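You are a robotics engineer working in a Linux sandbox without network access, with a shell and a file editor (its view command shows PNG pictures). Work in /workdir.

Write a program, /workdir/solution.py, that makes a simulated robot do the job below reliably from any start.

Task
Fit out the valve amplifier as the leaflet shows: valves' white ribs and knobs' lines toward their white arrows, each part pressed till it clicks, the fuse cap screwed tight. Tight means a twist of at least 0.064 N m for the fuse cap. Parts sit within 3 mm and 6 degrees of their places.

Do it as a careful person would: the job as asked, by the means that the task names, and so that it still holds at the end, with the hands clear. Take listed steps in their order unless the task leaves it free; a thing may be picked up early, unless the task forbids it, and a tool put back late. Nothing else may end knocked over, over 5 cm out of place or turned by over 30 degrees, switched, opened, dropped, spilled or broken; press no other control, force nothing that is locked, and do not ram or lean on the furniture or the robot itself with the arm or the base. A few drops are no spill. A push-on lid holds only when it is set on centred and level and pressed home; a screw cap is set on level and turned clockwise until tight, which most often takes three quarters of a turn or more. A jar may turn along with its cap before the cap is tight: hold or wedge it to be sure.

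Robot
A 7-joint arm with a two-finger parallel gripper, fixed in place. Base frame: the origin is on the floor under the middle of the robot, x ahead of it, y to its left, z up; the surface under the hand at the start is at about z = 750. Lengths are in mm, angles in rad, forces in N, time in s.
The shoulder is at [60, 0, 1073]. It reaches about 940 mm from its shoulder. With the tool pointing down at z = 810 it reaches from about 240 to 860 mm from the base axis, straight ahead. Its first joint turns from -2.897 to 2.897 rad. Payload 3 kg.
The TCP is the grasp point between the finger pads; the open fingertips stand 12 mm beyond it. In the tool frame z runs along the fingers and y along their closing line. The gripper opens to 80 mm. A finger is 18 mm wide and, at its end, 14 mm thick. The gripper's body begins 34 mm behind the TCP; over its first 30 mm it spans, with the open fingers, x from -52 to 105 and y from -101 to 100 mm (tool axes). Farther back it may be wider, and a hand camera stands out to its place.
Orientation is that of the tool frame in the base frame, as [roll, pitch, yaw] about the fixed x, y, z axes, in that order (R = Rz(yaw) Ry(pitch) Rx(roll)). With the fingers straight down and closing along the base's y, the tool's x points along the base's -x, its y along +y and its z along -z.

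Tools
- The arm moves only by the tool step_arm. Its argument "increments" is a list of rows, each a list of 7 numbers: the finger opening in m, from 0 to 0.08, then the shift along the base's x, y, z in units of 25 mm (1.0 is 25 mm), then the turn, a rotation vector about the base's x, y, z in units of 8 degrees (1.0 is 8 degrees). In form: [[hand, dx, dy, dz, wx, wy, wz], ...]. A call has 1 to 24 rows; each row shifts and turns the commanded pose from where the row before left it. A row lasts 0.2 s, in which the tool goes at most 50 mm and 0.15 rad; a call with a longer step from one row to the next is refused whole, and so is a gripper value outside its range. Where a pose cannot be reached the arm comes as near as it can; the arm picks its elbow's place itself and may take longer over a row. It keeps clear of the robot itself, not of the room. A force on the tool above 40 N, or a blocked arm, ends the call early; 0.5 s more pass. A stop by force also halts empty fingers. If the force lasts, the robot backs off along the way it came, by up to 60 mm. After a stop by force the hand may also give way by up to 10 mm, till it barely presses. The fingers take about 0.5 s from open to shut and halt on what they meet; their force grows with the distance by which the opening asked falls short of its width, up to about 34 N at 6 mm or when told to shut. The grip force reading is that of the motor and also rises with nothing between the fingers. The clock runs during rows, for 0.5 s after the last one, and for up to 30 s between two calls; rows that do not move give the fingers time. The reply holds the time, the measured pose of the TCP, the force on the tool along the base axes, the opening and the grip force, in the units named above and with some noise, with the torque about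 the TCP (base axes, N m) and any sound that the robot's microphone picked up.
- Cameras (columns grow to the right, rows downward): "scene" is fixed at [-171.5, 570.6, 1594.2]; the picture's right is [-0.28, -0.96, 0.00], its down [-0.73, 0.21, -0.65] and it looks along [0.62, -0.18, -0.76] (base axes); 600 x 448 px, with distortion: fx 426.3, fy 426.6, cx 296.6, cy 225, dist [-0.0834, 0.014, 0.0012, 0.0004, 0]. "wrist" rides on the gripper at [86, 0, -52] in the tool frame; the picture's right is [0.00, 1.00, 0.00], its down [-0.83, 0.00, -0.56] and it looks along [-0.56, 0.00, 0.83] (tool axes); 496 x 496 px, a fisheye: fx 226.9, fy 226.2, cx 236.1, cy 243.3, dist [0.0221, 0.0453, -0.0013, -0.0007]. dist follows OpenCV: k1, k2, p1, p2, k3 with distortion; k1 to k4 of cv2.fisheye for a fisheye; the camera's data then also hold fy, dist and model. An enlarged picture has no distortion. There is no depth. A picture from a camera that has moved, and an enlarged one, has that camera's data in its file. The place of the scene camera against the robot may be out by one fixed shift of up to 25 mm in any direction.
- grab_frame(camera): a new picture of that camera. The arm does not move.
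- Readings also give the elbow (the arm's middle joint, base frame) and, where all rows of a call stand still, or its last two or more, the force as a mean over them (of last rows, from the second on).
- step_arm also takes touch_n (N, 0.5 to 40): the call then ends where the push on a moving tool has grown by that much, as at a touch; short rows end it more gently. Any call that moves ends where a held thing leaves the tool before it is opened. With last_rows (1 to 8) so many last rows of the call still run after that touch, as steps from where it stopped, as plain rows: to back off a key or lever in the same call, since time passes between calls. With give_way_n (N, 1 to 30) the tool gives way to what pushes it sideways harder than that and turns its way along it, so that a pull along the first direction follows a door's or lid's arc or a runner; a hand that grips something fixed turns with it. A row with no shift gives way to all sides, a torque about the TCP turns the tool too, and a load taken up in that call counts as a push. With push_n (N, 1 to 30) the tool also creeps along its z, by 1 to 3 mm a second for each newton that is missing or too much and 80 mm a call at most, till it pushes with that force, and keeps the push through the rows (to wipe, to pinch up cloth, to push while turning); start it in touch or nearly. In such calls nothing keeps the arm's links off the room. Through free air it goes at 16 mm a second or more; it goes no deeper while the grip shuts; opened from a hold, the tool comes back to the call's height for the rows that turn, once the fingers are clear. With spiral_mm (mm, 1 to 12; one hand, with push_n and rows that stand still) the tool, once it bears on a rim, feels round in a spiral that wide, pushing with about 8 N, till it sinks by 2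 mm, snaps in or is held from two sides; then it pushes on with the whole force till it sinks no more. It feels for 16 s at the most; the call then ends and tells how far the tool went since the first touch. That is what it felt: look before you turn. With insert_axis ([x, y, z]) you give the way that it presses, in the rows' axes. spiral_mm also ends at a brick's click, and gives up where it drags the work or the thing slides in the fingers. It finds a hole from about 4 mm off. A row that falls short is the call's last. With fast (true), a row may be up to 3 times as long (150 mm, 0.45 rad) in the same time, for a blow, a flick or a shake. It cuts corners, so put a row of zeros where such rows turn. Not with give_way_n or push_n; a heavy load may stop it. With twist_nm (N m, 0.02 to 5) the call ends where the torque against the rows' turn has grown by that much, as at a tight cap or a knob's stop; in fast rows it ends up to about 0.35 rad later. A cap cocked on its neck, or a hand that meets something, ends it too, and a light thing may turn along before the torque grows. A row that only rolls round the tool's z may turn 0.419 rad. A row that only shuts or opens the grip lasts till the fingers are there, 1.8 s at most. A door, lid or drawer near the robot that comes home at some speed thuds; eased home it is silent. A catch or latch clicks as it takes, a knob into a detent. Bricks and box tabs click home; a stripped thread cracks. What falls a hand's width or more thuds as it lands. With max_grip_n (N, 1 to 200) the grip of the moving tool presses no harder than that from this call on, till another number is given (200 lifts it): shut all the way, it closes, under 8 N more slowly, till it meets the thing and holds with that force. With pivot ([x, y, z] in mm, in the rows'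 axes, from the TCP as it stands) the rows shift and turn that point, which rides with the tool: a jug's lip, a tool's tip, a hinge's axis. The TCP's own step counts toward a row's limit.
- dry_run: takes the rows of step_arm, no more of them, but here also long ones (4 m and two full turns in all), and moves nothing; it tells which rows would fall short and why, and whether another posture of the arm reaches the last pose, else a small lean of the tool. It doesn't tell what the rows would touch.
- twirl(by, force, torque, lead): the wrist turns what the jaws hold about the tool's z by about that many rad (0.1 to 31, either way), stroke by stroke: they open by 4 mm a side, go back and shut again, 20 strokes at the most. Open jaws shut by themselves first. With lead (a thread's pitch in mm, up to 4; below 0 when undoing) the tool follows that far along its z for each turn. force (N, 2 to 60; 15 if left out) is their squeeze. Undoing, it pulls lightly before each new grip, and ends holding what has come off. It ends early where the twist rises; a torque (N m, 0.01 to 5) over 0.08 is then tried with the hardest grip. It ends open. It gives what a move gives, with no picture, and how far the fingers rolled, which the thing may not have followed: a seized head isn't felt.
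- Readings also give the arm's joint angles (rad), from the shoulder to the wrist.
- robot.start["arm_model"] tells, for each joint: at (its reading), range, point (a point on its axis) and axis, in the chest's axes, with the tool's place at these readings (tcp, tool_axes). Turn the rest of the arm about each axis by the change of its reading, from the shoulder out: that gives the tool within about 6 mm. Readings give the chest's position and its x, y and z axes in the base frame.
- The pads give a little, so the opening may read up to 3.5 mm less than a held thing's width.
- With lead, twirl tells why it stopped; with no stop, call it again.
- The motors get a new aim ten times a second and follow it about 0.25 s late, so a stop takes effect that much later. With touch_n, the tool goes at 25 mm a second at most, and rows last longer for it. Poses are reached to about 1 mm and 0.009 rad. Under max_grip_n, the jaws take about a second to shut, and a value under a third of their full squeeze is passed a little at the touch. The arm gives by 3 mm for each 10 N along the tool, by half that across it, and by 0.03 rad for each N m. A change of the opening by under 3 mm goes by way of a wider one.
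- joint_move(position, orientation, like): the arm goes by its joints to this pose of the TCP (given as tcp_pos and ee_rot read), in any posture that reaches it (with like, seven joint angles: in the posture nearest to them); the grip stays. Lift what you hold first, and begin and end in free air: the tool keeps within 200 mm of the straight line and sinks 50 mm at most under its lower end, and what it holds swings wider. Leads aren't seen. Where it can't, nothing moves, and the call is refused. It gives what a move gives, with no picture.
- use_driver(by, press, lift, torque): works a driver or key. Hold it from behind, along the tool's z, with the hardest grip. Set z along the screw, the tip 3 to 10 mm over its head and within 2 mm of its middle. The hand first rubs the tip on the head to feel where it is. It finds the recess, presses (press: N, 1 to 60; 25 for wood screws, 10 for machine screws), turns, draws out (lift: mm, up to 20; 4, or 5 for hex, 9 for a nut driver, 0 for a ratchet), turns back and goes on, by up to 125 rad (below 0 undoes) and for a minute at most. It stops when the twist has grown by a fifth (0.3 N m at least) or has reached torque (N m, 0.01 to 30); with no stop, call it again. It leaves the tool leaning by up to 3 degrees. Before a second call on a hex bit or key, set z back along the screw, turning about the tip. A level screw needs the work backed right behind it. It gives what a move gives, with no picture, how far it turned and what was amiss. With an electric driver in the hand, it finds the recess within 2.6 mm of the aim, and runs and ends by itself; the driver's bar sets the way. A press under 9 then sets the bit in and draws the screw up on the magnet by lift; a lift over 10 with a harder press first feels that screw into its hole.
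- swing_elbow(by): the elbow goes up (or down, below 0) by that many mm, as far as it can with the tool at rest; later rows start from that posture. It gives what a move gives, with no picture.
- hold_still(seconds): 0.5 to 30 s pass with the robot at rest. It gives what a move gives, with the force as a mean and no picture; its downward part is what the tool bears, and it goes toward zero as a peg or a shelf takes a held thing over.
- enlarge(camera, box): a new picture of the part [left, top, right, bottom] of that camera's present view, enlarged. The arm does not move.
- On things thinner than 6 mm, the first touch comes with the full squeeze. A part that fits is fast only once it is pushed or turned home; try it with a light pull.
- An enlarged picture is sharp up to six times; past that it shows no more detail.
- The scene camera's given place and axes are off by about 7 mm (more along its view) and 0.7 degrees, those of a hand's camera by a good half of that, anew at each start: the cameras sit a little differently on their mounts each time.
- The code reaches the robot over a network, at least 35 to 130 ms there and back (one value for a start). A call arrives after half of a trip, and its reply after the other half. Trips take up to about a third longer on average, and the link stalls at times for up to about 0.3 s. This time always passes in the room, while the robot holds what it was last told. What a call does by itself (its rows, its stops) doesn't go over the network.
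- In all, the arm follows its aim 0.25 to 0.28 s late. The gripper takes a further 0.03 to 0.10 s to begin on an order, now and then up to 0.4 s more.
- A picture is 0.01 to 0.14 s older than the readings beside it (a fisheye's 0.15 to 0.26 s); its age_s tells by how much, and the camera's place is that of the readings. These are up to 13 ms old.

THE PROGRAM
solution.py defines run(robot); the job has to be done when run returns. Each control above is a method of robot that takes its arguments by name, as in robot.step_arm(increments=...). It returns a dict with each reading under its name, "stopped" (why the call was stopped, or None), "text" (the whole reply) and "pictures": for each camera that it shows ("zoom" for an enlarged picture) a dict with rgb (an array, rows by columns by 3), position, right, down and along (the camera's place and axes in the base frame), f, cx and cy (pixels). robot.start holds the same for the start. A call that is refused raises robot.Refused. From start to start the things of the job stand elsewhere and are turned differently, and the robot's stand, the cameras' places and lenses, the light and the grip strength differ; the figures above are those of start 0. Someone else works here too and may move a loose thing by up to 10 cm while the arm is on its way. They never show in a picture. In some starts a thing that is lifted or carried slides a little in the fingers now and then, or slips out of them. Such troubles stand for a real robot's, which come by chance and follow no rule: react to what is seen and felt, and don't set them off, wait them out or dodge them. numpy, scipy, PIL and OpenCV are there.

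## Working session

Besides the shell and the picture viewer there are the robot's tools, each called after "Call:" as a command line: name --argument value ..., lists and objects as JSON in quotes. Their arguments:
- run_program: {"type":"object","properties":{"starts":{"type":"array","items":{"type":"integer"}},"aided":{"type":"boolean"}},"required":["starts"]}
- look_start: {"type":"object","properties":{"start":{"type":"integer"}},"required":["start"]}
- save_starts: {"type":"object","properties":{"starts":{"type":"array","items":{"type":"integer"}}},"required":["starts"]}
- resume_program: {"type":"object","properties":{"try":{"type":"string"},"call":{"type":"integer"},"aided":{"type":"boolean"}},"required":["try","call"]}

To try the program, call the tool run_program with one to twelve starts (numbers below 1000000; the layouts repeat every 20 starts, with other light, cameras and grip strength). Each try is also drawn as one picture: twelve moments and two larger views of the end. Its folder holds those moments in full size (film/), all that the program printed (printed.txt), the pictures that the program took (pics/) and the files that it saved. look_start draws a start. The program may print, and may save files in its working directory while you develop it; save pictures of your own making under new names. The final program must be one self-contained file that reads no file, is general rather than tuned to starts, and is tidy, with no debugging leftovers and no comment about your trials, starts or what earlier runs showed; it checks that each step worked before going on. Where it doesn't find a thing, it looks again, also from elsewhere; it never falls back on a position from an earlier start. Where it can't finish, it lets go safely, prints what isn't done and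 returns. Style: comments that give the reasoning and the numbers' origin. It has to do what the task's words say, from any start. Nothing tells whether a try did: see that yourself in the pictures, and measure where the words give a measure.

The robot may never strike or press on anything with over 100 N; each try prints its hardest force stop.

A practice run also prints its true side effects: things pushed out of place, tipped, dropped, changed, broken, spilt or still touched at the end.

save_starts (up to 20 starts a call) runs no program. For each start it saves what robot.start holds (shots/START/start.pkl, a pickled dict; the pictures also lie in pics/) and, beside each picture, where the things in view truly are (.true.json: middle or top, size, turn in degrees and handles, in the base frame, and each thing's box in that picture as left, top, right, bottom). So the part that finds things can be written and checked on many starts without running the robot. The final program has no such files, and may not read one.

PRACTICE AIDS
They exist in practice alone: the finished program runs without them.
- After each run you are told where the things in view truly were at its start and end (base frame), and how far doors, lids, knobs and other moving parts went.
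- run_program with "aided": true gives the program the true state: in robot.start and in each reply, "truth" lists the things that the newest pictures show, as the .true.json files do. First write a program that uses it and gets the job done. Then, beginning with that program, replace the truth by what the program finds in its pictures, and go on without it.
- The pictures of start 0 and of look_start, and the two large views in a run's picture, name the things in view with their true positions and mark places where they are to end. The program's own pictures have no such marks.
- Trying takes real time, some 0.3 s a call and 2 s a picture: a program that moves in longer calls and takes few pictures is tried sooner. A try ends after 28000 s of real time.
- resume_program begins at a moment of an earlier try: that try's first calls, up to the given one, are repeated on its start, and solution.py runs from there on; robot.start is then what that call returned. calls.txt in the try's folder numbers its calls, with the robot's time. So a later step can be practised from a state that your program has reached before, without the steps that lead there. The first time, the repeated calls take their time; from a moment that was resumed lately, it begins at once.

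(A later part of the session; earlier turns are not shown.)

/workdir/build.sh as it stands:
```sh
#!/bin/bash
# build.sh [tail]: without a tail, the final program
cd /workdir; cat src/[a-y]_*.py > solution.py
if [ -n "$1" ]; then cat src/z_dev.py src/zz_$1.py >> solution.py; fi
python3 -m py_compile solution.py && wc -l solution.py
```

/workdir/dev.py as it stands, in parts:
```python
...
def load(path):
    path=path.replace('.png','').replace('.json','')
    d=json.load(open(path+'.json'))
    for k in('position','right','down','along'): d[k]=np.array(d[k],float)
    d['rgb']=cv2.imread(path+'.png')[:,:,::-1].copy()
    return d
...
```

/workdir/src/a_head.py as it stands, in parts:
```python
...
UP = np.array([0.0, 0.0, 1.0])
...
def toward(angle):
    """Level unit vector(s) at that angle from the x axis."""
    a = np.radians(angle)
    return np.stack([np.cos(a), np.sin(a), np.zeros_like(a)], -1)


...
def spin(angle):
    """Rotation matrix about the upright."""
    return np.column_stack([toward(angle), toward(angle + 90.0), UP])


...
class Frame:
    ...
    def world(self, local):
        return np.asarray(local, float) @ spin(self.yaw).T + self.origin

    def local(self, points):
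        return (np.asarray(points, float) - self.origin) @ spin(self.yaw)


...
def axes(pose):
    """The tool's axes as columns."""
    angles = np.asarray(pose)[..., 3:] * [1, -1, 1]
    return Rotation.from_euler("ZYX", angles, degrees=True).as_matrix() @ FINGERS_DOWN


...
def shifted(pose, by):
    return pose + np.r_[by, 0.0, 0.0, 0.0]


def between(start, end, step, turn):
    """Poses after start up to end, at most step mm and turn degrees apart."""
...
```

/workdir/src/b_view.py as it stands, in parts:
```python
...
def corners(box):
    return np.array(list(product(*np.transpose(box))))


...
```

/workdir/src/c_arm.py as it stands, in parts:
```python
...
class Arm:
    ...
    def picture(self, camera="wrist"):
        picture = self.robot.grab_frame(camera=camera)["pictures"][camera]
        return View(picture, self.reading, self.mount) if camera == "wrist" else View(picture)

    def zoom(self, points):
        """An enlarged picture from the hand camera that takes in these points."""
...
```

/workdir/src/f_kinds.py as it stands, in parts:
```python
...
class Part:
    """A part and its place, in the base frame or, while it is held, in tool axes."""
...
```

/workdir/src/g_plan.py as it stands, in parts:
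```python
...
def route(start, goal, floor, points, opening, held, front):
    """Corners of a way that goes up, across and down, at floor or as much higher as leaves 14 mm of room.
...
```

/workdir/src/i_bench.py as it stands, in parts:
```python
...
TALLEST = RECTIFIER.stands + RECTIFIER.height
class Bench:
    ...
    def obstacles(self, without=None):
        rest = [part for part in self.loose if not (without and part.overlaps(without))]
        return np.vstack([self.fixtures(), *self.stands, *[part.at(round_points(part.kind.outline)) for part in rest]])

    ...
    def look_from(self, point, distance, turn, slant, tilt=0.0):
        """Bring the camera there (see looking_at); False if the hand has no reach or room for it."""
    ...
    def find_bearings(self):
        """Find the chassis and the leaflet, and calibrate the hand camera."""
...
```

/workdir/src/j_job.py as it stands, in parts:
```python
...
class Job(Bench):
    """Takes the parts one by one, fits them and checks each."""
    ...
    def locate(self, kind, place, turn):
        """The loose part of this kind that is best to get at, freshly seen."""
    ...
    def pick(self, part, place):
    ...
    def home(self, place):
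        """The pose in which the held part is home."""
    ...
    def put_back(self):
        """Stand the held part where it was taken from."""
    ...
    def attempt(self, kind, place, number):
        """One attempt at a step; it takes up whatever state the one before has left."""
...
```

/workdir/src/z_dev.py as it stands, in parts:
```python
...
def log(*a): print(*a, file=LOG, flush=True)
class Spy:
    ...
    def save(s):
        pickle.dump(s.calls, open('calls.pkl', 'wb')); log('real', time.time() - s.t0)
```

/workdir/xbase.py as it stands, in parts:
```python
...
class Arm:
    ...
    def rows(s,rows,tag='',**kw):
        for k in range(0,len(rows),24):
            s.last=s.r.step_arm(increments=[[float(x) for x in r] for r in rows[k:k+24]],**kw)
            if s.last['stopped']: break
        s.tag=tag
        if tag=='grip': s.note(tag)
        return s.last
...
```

View /tmp/m.png

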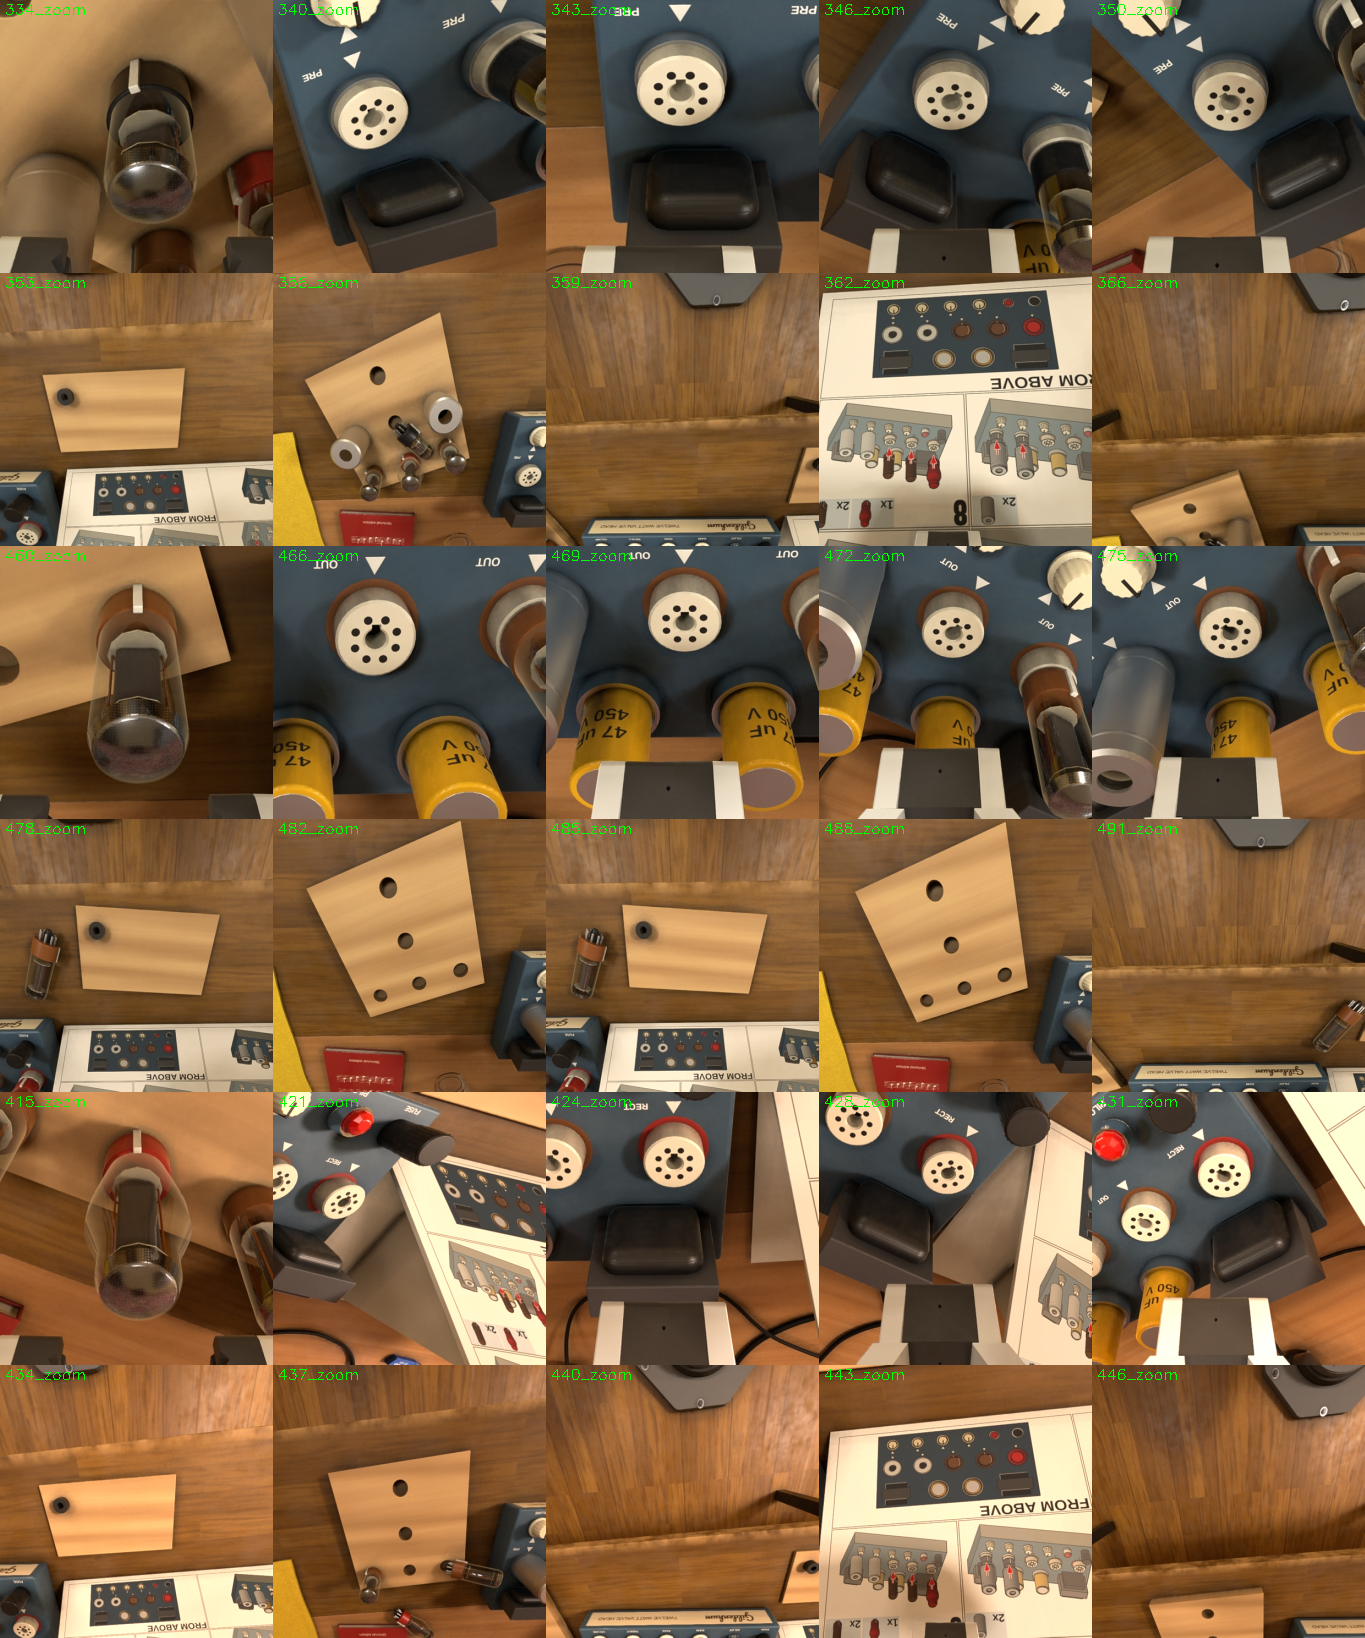

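```bash
cd /workdir && cp -r src src_bak2 && ./build.sh watch
```

```text
1658 solution.py
```

Call:
run_program --starts '[329,343,301,310,311]' --aided true

```text
start 329: the program ran to its end; ended at 591 s after 423 calls; force stops 0; side effects: none; picture: runs/033_start329/film.png
truly, at the start (base frame, mm): amplifier chassis middle [555.0, 362.0, 805.0], turned -51.0 degrees; fuse middle [310.0, 456.0, 772.0], turned -40.0 degrees; rectifier valve middle [804.0, 158.0, 807.0], turned -20.0 degrees; output valve middle [758.0, 203.0, 801.0], turned -65.0 degrees; output valve middle [849.0, 112.0, 801.0], turned -10.0 degrees; preamp valve middle [758.0, 113.0, 790.0], turned -75.0 degrees; preamp valve middle [714.0, 67.0, 790.0], turned -30.0 degrees; valve shield middle [714.0, 158.0, 809.0], turned -45.0 degrees; capacitor middle [669.0, 113.0, 798.0], turned -45.0 degrees; valve shield middle [804.0, 68.0, 809.0], turned -45.0 degrees; capacitor middle [759.0, 22.0, 798.0], turned -45.0 degrees; pointer knob middle [247.0, 576.0, 766.0], turned -10.0 degrees; pointer knob middle [280.0, 547.0, 766.0], turned -65.0 degrees; pointer knob middle [314.0, 519.0, 766.0], turned -30.0 degrees; pointer knob middle [347.0, 490.0, 766.0], turned -85.0 degrees; lamp jewel middle [222.0, 530.0, 766.0], turned -40.0 degrees
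truly, at the end (base frame, mm): amplifier chassis middle [554.0, 361.0, 805.0], turned -51.0 degrees; rectifier valve middle [470.0, 458.0, 857.0], turned -52.0 degrees; output valve middle [510.0, 408.0, 851.0], turned -50.0 degrees; output valve middle [550.0, 358.0, 851.0], turned -51.0 degrees; preamp valve middle [631.0, 259.0, 841.0], turned -52.0 degrees; preamp valve middle [591.0, 309.0, 841.0], turned -51.0 degrees; valve shield middle [632.0, 260.0, 843.0], turned -6.0 degrees; capacitor middle [574.0, 422.0, 833.0], turned -84.0 degrees; valve shield middle [591.0, 309.0, 843.0], turned -46.0 degrees; capacitor middle [618.0, 370.0, 833.0], turned -48.0 degrees; pointer knob middle [519.0, 307.0, 817.0], turned -51.0 degrees; pointer knob middle [485.0, 349.0, 817.0], turned -52.0 degrees; pointer knob middle [587.0, 224.0, 817.0], turned -51.0 degrees; pointer knob middle [553.0, 265.0, 817.0], turned -49.0 degrees; lamp jewel middle [451.0, 391.0, 818.0], turned -61.0 degrees; fuse cap middle [421.0, 428.0, 830.0], turned -28.0 degrees
capacitor, attempt 1: the capacitor is no longer where it was
All parts are fitted, and the fuse cap is tight.

start 343: the program ran to its end; ended at 593 s after 426 calls; force stops 0; side effects: none; picture: runs/033_start343/film.png
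truly, at the start (base frame, mm): amplifier chassis middle [578.0, 385.0, 805.0], turned -47.0 degrees; fuse middle [299.0, 479.0, 772.0], turned -39.0 degrees; rectifier valve middle [800.0, 146.0, 807.0], turned -29.0 degrees; output valve middle [761.0, 197.0, 801.0], turned -74.0 degrees; output valve middle [837.0, 94.0, 801.0], turned -19.0 degrees; preamp valve middle [747.0, 108.0, 790.0], turned -84.0 degrees; preamp valve middle [696.0, 69.0, 790.0], turned -39.0 degrees; valve shield middle [710.0, 159.0, 809.0], turned -54.0 degrees; capacitor middle [658.0, 121.0, 798.0], turned -54.0 degrees; valve shield middle [786.0, 56.0, 809.0], turned -54.0 degrees; capacitor middle [734.0, 18.0, 798.0], turned -54.0 degrees; pointer knob middle [232.0, 597.0, 766.0], turned -9.0 degrees; pointer knob middle [267.0, 569.0, 766.0], turned -64.0 degrees; pointer knob middle [301.0, 542.0, 766.0], turned -29.0 degrees; pointer knob middle [335.0, 514.0, 766.0], turned -84.0 degrees; lamp jewel middle [210.0, 551.0, 766.0], turned -39.0 degrees
truly, at the end (base frame, mm): amplifier chassis middle [578.0, 385.0, 805.0], turned -47.0 degrees; rectifier valve middle [488.0, 476.0, 857.0], turned -48.0 degrees; output valve middle [575.0, 382.0, 851.0], turned -48.0 degrees; output valve middle [531.0, 429.0, 851.0], turned -46.0 degrees; preamp valve middle [662.0, 288.0, 841.0], turned -47.0 degrees; preamp valve middle [618.0, 335.0, 841.0], turned -47.0 degrees; valve shield middle [619.0, 335.0, 843.0], turned -53.0 degrees; capacitor middle [594.0, 447.0, 833.0], turned -95.0 degrees; valve shield middle [662.0, 289.0, 843.0], turned -14.0 degrees; capacitor middle [641.0, 397.0, 833.0], turned -55.0 degrees; pointer knob middle [547.0, 329.0, 817.0], turned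 -47.0 degrees; pointer knob middle [510.0, 368.0, 817.0], turned -47.0 degrees; pointer knob middle [621.0, 250.0, 817.0], turned -47.0 degrees; pointer knob middle [584.0, 289.0, 817.0], turned -47.0 degrees; lamp jewel middle [473.0, 408.0, 818.0], turned -41.0 degrees; fuse cap middle [441.0, 443.0, 830.0], turned -29.0 degrees
All parts are fitted, and the fuse cap is tight.

start 301: the program ran to its end; ended at 609 s after 426 calls; force stops 0; side effects: none; picture: runs/033_start301/film.png
truly, at the start (base frame, mm): amplifier chassis middle [612.0, 398.0, 805.0], turned -46.0 degrees; fuse middle [336.0, 419.0, 772.0], turned -45.0 degrees; rectifier valve middle [814.0, 168.0, 807.0], turned -1.0 degrees; output valve middle [756.0, 196.0, 801.0], turned -46.0 degrees; output valve middle [871.0, 139.0, 801.0], turned 9.0 degrees; preamp valve middle [785.0, 110.0, 790.0], turned -56.0 degrees; preamp valve middle [757.0, 53.0, 790.0], turned -11.0 degrees; valve shield middle [728.0, 139.0, 809.0], turned -26.0 degrees; capacitor middle [700.0, 82.0, 798.0], turned -26.0 degrees; valve shield middle [843.0, 82.0, 809.0], turned -26.0 degrees; capacitor middle [814.0, 25.0, 798.0], turned -26.0 degrees; pointer knob middle [282.0, 544.0, 766.0], turned -15.0 degrees; pointer knob middle [313.0, 513.0, 766.0], turned -70.0 degrees; pointer knob middle [344.0, 482.0, 766.0], turned -35.0 degrees; pointer knob middle [376.0, 451.0, 766.0], turned -90.0 degrees; lamp jewel middle [254.0, 500.0, 766.0], turned -45.0 degrees
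truly, at the end (base frame, mm): amplifier chassis middle [612.0, 398.0, 805.0], turned -46.0 degrees; rectifier valve middle [521.0, 488.0, 857.0], turned -47.0 degrees; output valve middle [564.0, 441.0, 851.0], turned -48.0 degrees; output valve middle [609.0, 395.0, 851.0], turned -45.0 degrees; preamp valve middle [697.0, 302.0, 841.0], turned -47.0 degrees; preamp valve middle [653.0, 349.0, 841.0], turned -44.0 degrees; valve shield middle [653.0, 349.0, 843.0], turned -26.0 degrees; capacitor middle [628.0, 460.0, 833.0], turned -67.0 degrees; valve shield middle [697.0, 303.0, 843.0], turned -66.0 degrees; capacitor middle [674.0, 411.0, 833.0], turned -26.0 degrees; pointer knob middle [544.0, 381.0, 817.0], turned -46.0 degrees; pointer knob middle [619.0, 303.0, 817.0], turned -46.0 degrees; pointer knob middle [656.0, 264.0, 817.0], turned -46.0 degrees; pointer knob middle [582.0, 342.0, 817.0], turned -46.0 degrees; lamp jewel middle [507.0, 420.0, 818.0], turned -46.0 degrees; fuse cap middle [474.0, 455.0, 830.0], turned -25.0 degrees
All parts are fitted, and the fuse cap is tight.

start 310: the program ran to its end; ended at 743 s after 489 calls; force stops 0; side effects: none; picture: runs/033_start310/film.png
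truly, at the start (base frame, mm): amplifier chassis middle [592.0, 414.0, 805.0], turned -45.0 degrees; fuse middle [280.0, 448.0, 772.0], turned -49.0 degrees; rectifier valve middle [772.0, 176.0, 807.0], turned -2.0 degrees; output valve middle [715.0, 205.0, 801.0], turned -47.0 degrees; output valve middle [829.0, 146.0, 801.0], turned 8.0 degrees; preamp valve middle [742.0, 119.0, 790.0], turned -57.0 degrees; preamp valve middle [714.0, 62.0, 790.0], turned -12.0 degrees; valve shield middle [686.0, 148.0, 809.0], turned -27.0 degrees; capacitor middle [657.0, 91.0, 798.0], turned -27.0 degrees; valve shield middle [800.0, 90.0, 809.0], turned -27.0 degrees; capacitor middle [771.0, 33.0, 798.0], turned -27.0 degrees; pointer knob middle [235.0, 576.0, 766.0], turned -19.0 degrees; pointer knob middle [264.0, 543.0, 766.0], turned -74.0 degrees; pointer knob middle [293.0, 510.0, 766.0], turned -39.0 degrees; pointer knob middle [322.0, 476.0, 766.0], turned -94.0 degrees; lamp jewel middle [205.0, 535.0, 766.0], turned -49.0 degrees
truly, at the end (base frame, mm): amplifier chassis middle [592.0, 414.0, 805.0], turned -45.0 degrees; rectifier valve middle [772.0, 176.0, 807.0], turned -2.0 degrees; output valve middle [715.0, 205.0, 801.0], turned -47.0 degrees; output valve middle [829.0, 146.0, 801.0], turned 8.0 degrees; preamp valve middle [742.0, 119.0, 790.0], turned -57.0 degrees; preamp valve middle [714.0, 62.0, 790.0], turned -12.0 degrees; valve shield middle [686.0, 148.0, 809.0], turned -27.0 degrees; capacitor middle [657.0, 91.0, 798.0], turned -27.0 degrees; valve shield middle [800.0, 90.0, 809.0], turned -27.0 degrees; capacitor middle [771.0, 33.0, 798.0], turned -27.0 degrees; pointer knob middle [563.0, 357.0, 817.0], turned -45.0 degrees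; pointer knob middle [601.0, 319.0, 817.0], turned -45.0 degrees; pointer knob middle [513.0, 519.0, 827.0], turned -27.0 degrees; pointer knob middle [525.0, 395.0, 817.0], turned -45.0 degrees; lamp jewel middle [487.0, 433.0, 818.0], turned -26.0 degrees; fuse cap middle [453.0, 467.0, 830.0], turned -38.0 degrees
pointer knob, attempt 1: the pointer knob has left the fingers
pointer knob, attempt 2: no pointer knob is to be seen
pointer knob, attempt 3: no pointer knob is to be seen
pointer knob, attempt 4: no pointer knob is to be seen
pointer knob, attempt 5: no pointer knob is to be seen
pointer knob, attempt 6: no pointer knob is to be seen
Stopped: the pointer knob could not be fitted
Not fitted: pointer knob, capacitor, capacitor, preamp valve, preamp valve, valve shield, valve shield, rectifier valve, output valve, output valve

start 311: the program ran to its end; ended at 640 s after 456 calls; force stops 0; side effects: none; picture: runs/033_start311/film.png
truly, at the start (base frame, mm): amplifier chassis middle [575.0, 386.0, 805.0], turned -49.0 degrees; fuse middle [317.0, 429.0, 772.0], turned -46.0 degrees; rectifier valve middle [787.0, 170.0, 807.0], turned -18.0 degrees; output valve middle [740.0, 213.0, 801.0], turned -63.0 degrees; output valve middle [834.0, 126.0, 801.0], turned -8.0 degrees; preamp valve middle [743.0, 123.0, 790.0], turned -73.0 degrees; preamp valve middle [700.0, 76.0, 790.0], turned -28.0 degrees; valve shield middle [697.0, 167.0, 809.0], turned -43.0 degrees; capacitor middle [654.0, 120.0, 798.0], turned -43.0 degrees; valve shield middle [791.0, 80.0, 809.0], turned -43.0 degrees; capacitor middle [748.0, 33.0, 798.0], turned -43.0 degrees; pointer knob middle [266.0, 554.0, 766.0], turned -16.0 degrees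; pointer knob middle [297.0, 522.0, 766.0], turned -71.0 degrees; pointer knob middle [327.0, 491.0, 766.0], turned -36.0 degrees; pointer knob middle [358.0, 459.0, 766.0], turned -91.0 degrees; lamp jewel middle [238.0, 511.0, 766.0], turned -46.0 degrees
truly, at the end (base frame, mm): amplifier chassis middle [575.0, 386.0, 805.0], turned -49.0 degrees; rectifier valve middle [488.0, 480.0, 857.0], turned -51.0 degrees; output valve middle [572.0, 383.0, 851.0], turned -49.0 degrees; output valve middle [529.0, 431.0, 851.0], turned -48.0 degrees; preamp valve middle [656.0, 287.0, 841.0], turned -48.0 degrees; preamp valve middle [614.0, 335.0, 841.0], turned -48.0 degrees; valve shield middle [614.0, 335.0, 843.0], turned -43.0 degrees; capacitor middle [593.0, 447.0, 833.0], turned -82.0 degrees; valve shield middle [656.0, 287.0, 843.0], turned -83.0 degrees; capacitor middle [638.0, 396.0, 833.0], turned -14.0 degrees; pointer knob middle [507.0, 372.0, 817.0], turned -49.0 degrees; pointer knob middle [578.0, 290.0, 817.0], turned -49.0 degrees; pointer knob middle [613.0, 250.0, 817.0], turned -49.0 degrees; pointer knob middle [542.0, 331.0, 817.0], turned -49.0 degrees; lamp jewel middle [471.0, 412.0, 818.0], turned -50.0 degrees; fuse cap middle [440.0, 449.0, 830.0], turned -37.0 degrees
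capacitor, attempt 1: the capacitor has left the fingers
All parts are fitted, and the fuse cap is tight.
```

```bash
cd /workdir; for s in 310 311; do n=$(grep -n "TROUBLE.*has left" runs/033_start$s/x.txt | head -1 | cut -d: -f1); sed -n "$((n-7)),$((n+1))p" runs/033_start$s/x.txt | cut -c1-260; echo; done; grep -h "SLID\|OFF" runs/033_*/x.txt | cut -c1-200 | head -20; python3 - <<'EOF'
import pickle
c=pickle.load(open('runs/033_start310/calls.pkl','rb'))
for name,kw,r,chain,tag in c:
    if r.get('stopped') and 'left' in r['stopped']: print(r['text']); print([ [round(v,2) for v in row] for row in kw['increments']]); break
EOF
```

```text
217 309.4 move<go<travel 6 [293.4 509.9 804.2  51.3  -0.1   0.1] F [ 0.7  0.5 -0.2] o 30.9 
218 310.2 settle<travel<hover 1 [293.4 509.9 804.4  51.3  -0.1   0.1] F [-0.3  0.  -0.3] o 30.9 
PLAN pointer knob 0.0 [293.78 509.45 774.    51.15   0.     0.  ] err [ 0.78  0.45 -0.35] tilt 0 yaw 0.1 0.0s
220 312.3 move<pick<attempt 5 [293.1 509.9 773.2  51.2  -0.1   0.1] F [-0.1  1.4  1.3] o 30.9 
221 313.5 grip<pick<attempt 2 [293.2 509.9 773.2  51.2  -0.1   0.1] F [ 0. -0.  0.] o 19.5 
222 315.1 move<go<pick 5 [292.7 509.6 797.6  51.2  -0.1   0.1] F [ 0.5  0.2 -0.2] o 19.5 
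223 317.8 move<go<travel 16 [503.7 369.8 885.8  47.1  -0.3   0.2] F [ 1.1 -2.  -0.7] o 0.1 ['stopped in row 11: the held thing left the tool; the commanded pose is now the measured on']
!!TROUBLE the pointer knob has left the fingers
!!truth [([563.0, 357.0, 817.0], 0), ([601.0, 319.0, 817.0], 0), ([513.0, 519.0, 827.0], 123), ([525.0, 395.0, 817.0], 0)]

PLAN capacitor 2.0 [747.85  33.84 816.    40.89   0.     0.  ] err [-0.15  0.84  0.35] tilt 0 yaw 0.0 0.2s
234 338.4 move<go<travel 5 [747.2  35.5 856.2  41.   -0.3  -0. ] F [ 0.2 -0.8 -0.4] o 44.8 
235 339.2 settle<travel<hover 1 [747.1  35.4 856.2  41.   -0.3  -0. ] F [0.  0.  0.2] o 44.8 
PLAN capacitor 2.0 [747.58  33.9  816.    40.89   0.     0.  ] err [-0.42  0.9   0.35] tilt 0 yaw 0.0 0.2s
237 341.9 move<pick<attempt 6 [749.8  32.5 816.   41.   -0.3  -0. ] F [-0.1 -0.3  0.8] o 44.8 
238 343.5 grip<pick<attempt 2 [749.7  32.5 816.   41.   -0.3  -0. ] F [ 0.  -0.   0.2] o 33.3 
239 345.8 move<go<pick 5 [750.   32.4 841.3  41.   -0.3  -0. ] F [-0.1  0.   0.3] o 0.0 ['stopped in row 5: the held thing left the tool; the commanded pose is now the measured one']
!!TROUBLE the capacitor has left the fingers
!!truth [([654.0, 120.0, 798.0], 0), ([750.0, 32.0, 798.0], 0)]

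     preamp valve [ 327.26 -134.12    6.  ] err [14.13 25.29  0.5 ] tilt 0 yaw -14.9 !!OFF
     preamp valve [ 327.07 -134.11    6.  ] err [14.   25.43  0.5 ] tilt 0 yaw -15.7 !!OFF
     output valve [ 315.39 -111.51    6.  ] err [ -42.85 -137.98    0.  ] tilt 0 yaw 13.9 !!OFF
PLAN capacitor 0.0 [758.64  23.19 816.    39.19   0.     0.  ] err [ -3.36 -29.81   0.35] tilt 0 yaw 0.0 !!OFF 0.0s
t: 317.8
tcp_pos: [503.7, 369.8, 885.8]
ee_rot: [3.138, -0.005, -2.319]
contact_force: [1.1, -2.0, -0.7]
wrist_torque: [0.15, 0.04, 0.03]
opening: 0.1
gripper_force: 17.7
joint angles: [0.354, 0.374, 0.344, 2.11, -0.19, 0.691, 0.002]
elbow: [222.3, 91.2, 1338.2]
joints allow a turn about the tool's z of: [2.269, -4.189]
chest position: [0.1, -0.4, 1073.2]
chest axes: [[1.0, -0.0002, 0.0], [0.0002, 1.0, 0.0003], [0.0, -0.0003, 1.0]]
stopped in row 11: the held thing left the tool; the commanded pose is now the measured one
[[0.0, 0.0, 0.0, 1.76, 0.0, 0.0, 0.0], [0.0, 0.0, 0.0, 1.18, 0.0, 0.0, 0.0], [0.0, 0.0, 0.0, 0.59, 0.0, 0.0, 0.0], [0.0, 1.38, -0.92, 0.0, -0.0, 0.0, -0.08], [0.0, 1.38, -0.92, 0.0, -0.0, 0.0, -0.08], [0.0, 1.38, -0.92, 0.0, -0.0, 0.0, -0.08], [0.0, 1.38, -0.92, 0.0, -0.0, 0.0, -0.08], [0.0, 1.38, -0.92, 0.0, -0.0, 0.0, -0.08], [0.0, 1.38, -0.92, 0.0, -0.0, 0.0, -0.08], [0.0, 1.38, -0.92, 0.0, -0.0, 0.0, -0.08], [0.0, 1.38, -0.92, 0.0, -0.0, 0.0, -0.08], [0.0, 1.38, -0.92, 0.0, -0.0, 0.0, -0.08], [0.0, 0.92, -0.61, 0.0, -0.0, 0.0, -0.05], [0.0, 0.46, -0.31, 0.0, -0.0, 0.0, -0.03], [0.0, 0.0, 0.0, -1.37, 0.0, 0.0, 0.0], [0.0, 0.0, 0.0, 0.0, 0.0, 0.0, 0.0]]
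```

```bash
cd /workdir && cat > src/zz_drop.py <<'EOF'
import traceback
STEPS = STEPS[7:]
def run(robot):
    spy = Spy(robot)
    try:
        job = Job(spy); job.find_bearings(); arm = job.arm
        rng = np.random.default_rng(int(abs(job.chassis.origin[0]) * 1e6) % 2 ** 31)
        def tag(what, **more): spy.tag = dict(what=what, mount=arm.mount, chassis=(job.chassis.origin, job.chassis.yaw), leaflet=(job.leaflet.origin, job.leaflet.yaw), white=job.white, part=None, **more)
        drops = {rng.integers(0, 2) if rng.random() < .5 else rng.integers(4, 6), rng.integers(2, 4), *rng.choice([6, 7, 8], 2, replace=False)}
        for k, (kind, place) in enumerate(STEPS):
            tag('work')
            try:
                if k not in drops: job.taken = None; job.attempt(kind, place, 0)
                else:
                    job.pick(job.locate(kind, place, 0), place)
                    goal = shifted(job.home(place), (kind.entry + 16) * UP)
                    way = route(arm.aim, goal, 750 + TALLEST + 12 + job.held.foot[2], job.obstacles(), arm.opening, job.held, -toward(job.heading))
                    poses = [p for a, b in zip([arm.aim] + way, way) for p in between(a, b, 45, 8.4)]
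                    at = int(rng.integers(1, max(2, len(poses) - 3))); rows = []
                    for i, pose in enumerate(poses[:min(at + 3, len(poses) - 2)]):
                        turn = Rotation.from_matrix(axes(pose) @ axes(arm.aim).T).as_rotvec(degrees=True)
                        rows.append([0.0 if i < at else (kind.width + 11) / 1000, *((pose - arm.aim)[:3] / 25).tolist(), *(turn / 8).tolist()]); arm.aim = pose.copy()
                    arm.reading = spy.step_arm(increments=rows); arm.jaws = kind.width + 11; job.held = None; arm.aim = arm.pose
                    log('DROP', kind.name, at, len(poses), poses[at])
            except Exception as e:
                log('!!', kind.name, e)
                if job.held:
                    try: job.put_back()
                    except Exception: pass
            job.fitted.append(Part(kind, np.r_[place[:2], kind.sits], spin(kind.mark or 0.0)))
        T = {}
        for spot in ((310, -35), (310, 130), (290, -200), (60, -170), (60, 0), (60, 150), (-170, -150)):
            spot = job.chassis.world([*spot, 20])
            if job.look_from(spot, 300, 0, 10):
                tag('search', spot=spot); arm.zoom(spot + corners([(-112, -112, 0), (112, 112, 0)]))
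                T.update({(t['name'], tuple(np.round(np.array(t['centre']) / 8))): t for t in spy.truth})
        tag('scene'); arm.picture('scene'); T.update({(t['name'], tuple(np.round(np.array(t['centre']) / 8))): t for t in spy.truth})
        for t in T.values():
            if t['tilt'] > 10 and t['name'] in [k.name for k, _ in STEPS]:
                log('LIES', t['name'], job.chassis.local(t['centre']), t['tilt'], t['yaw'], t['size'], t['foot_top_z'])
                for turn, slant in ((0, 8), (55, 32), (-55, 32)):
                    c = np.array(t['centre'])
                    if c[2] > 740 and job.look_from(c, 220, turn, slant): tag('near', spot=c); arm.zoom(c + corners([(-60, -60, 0), (60, 60, 0)]))
    except Exception: print(traceback.format_exc())
    finally: spy.save()
EOF
./build.sh drop
```

```text
1656 solution.py
```

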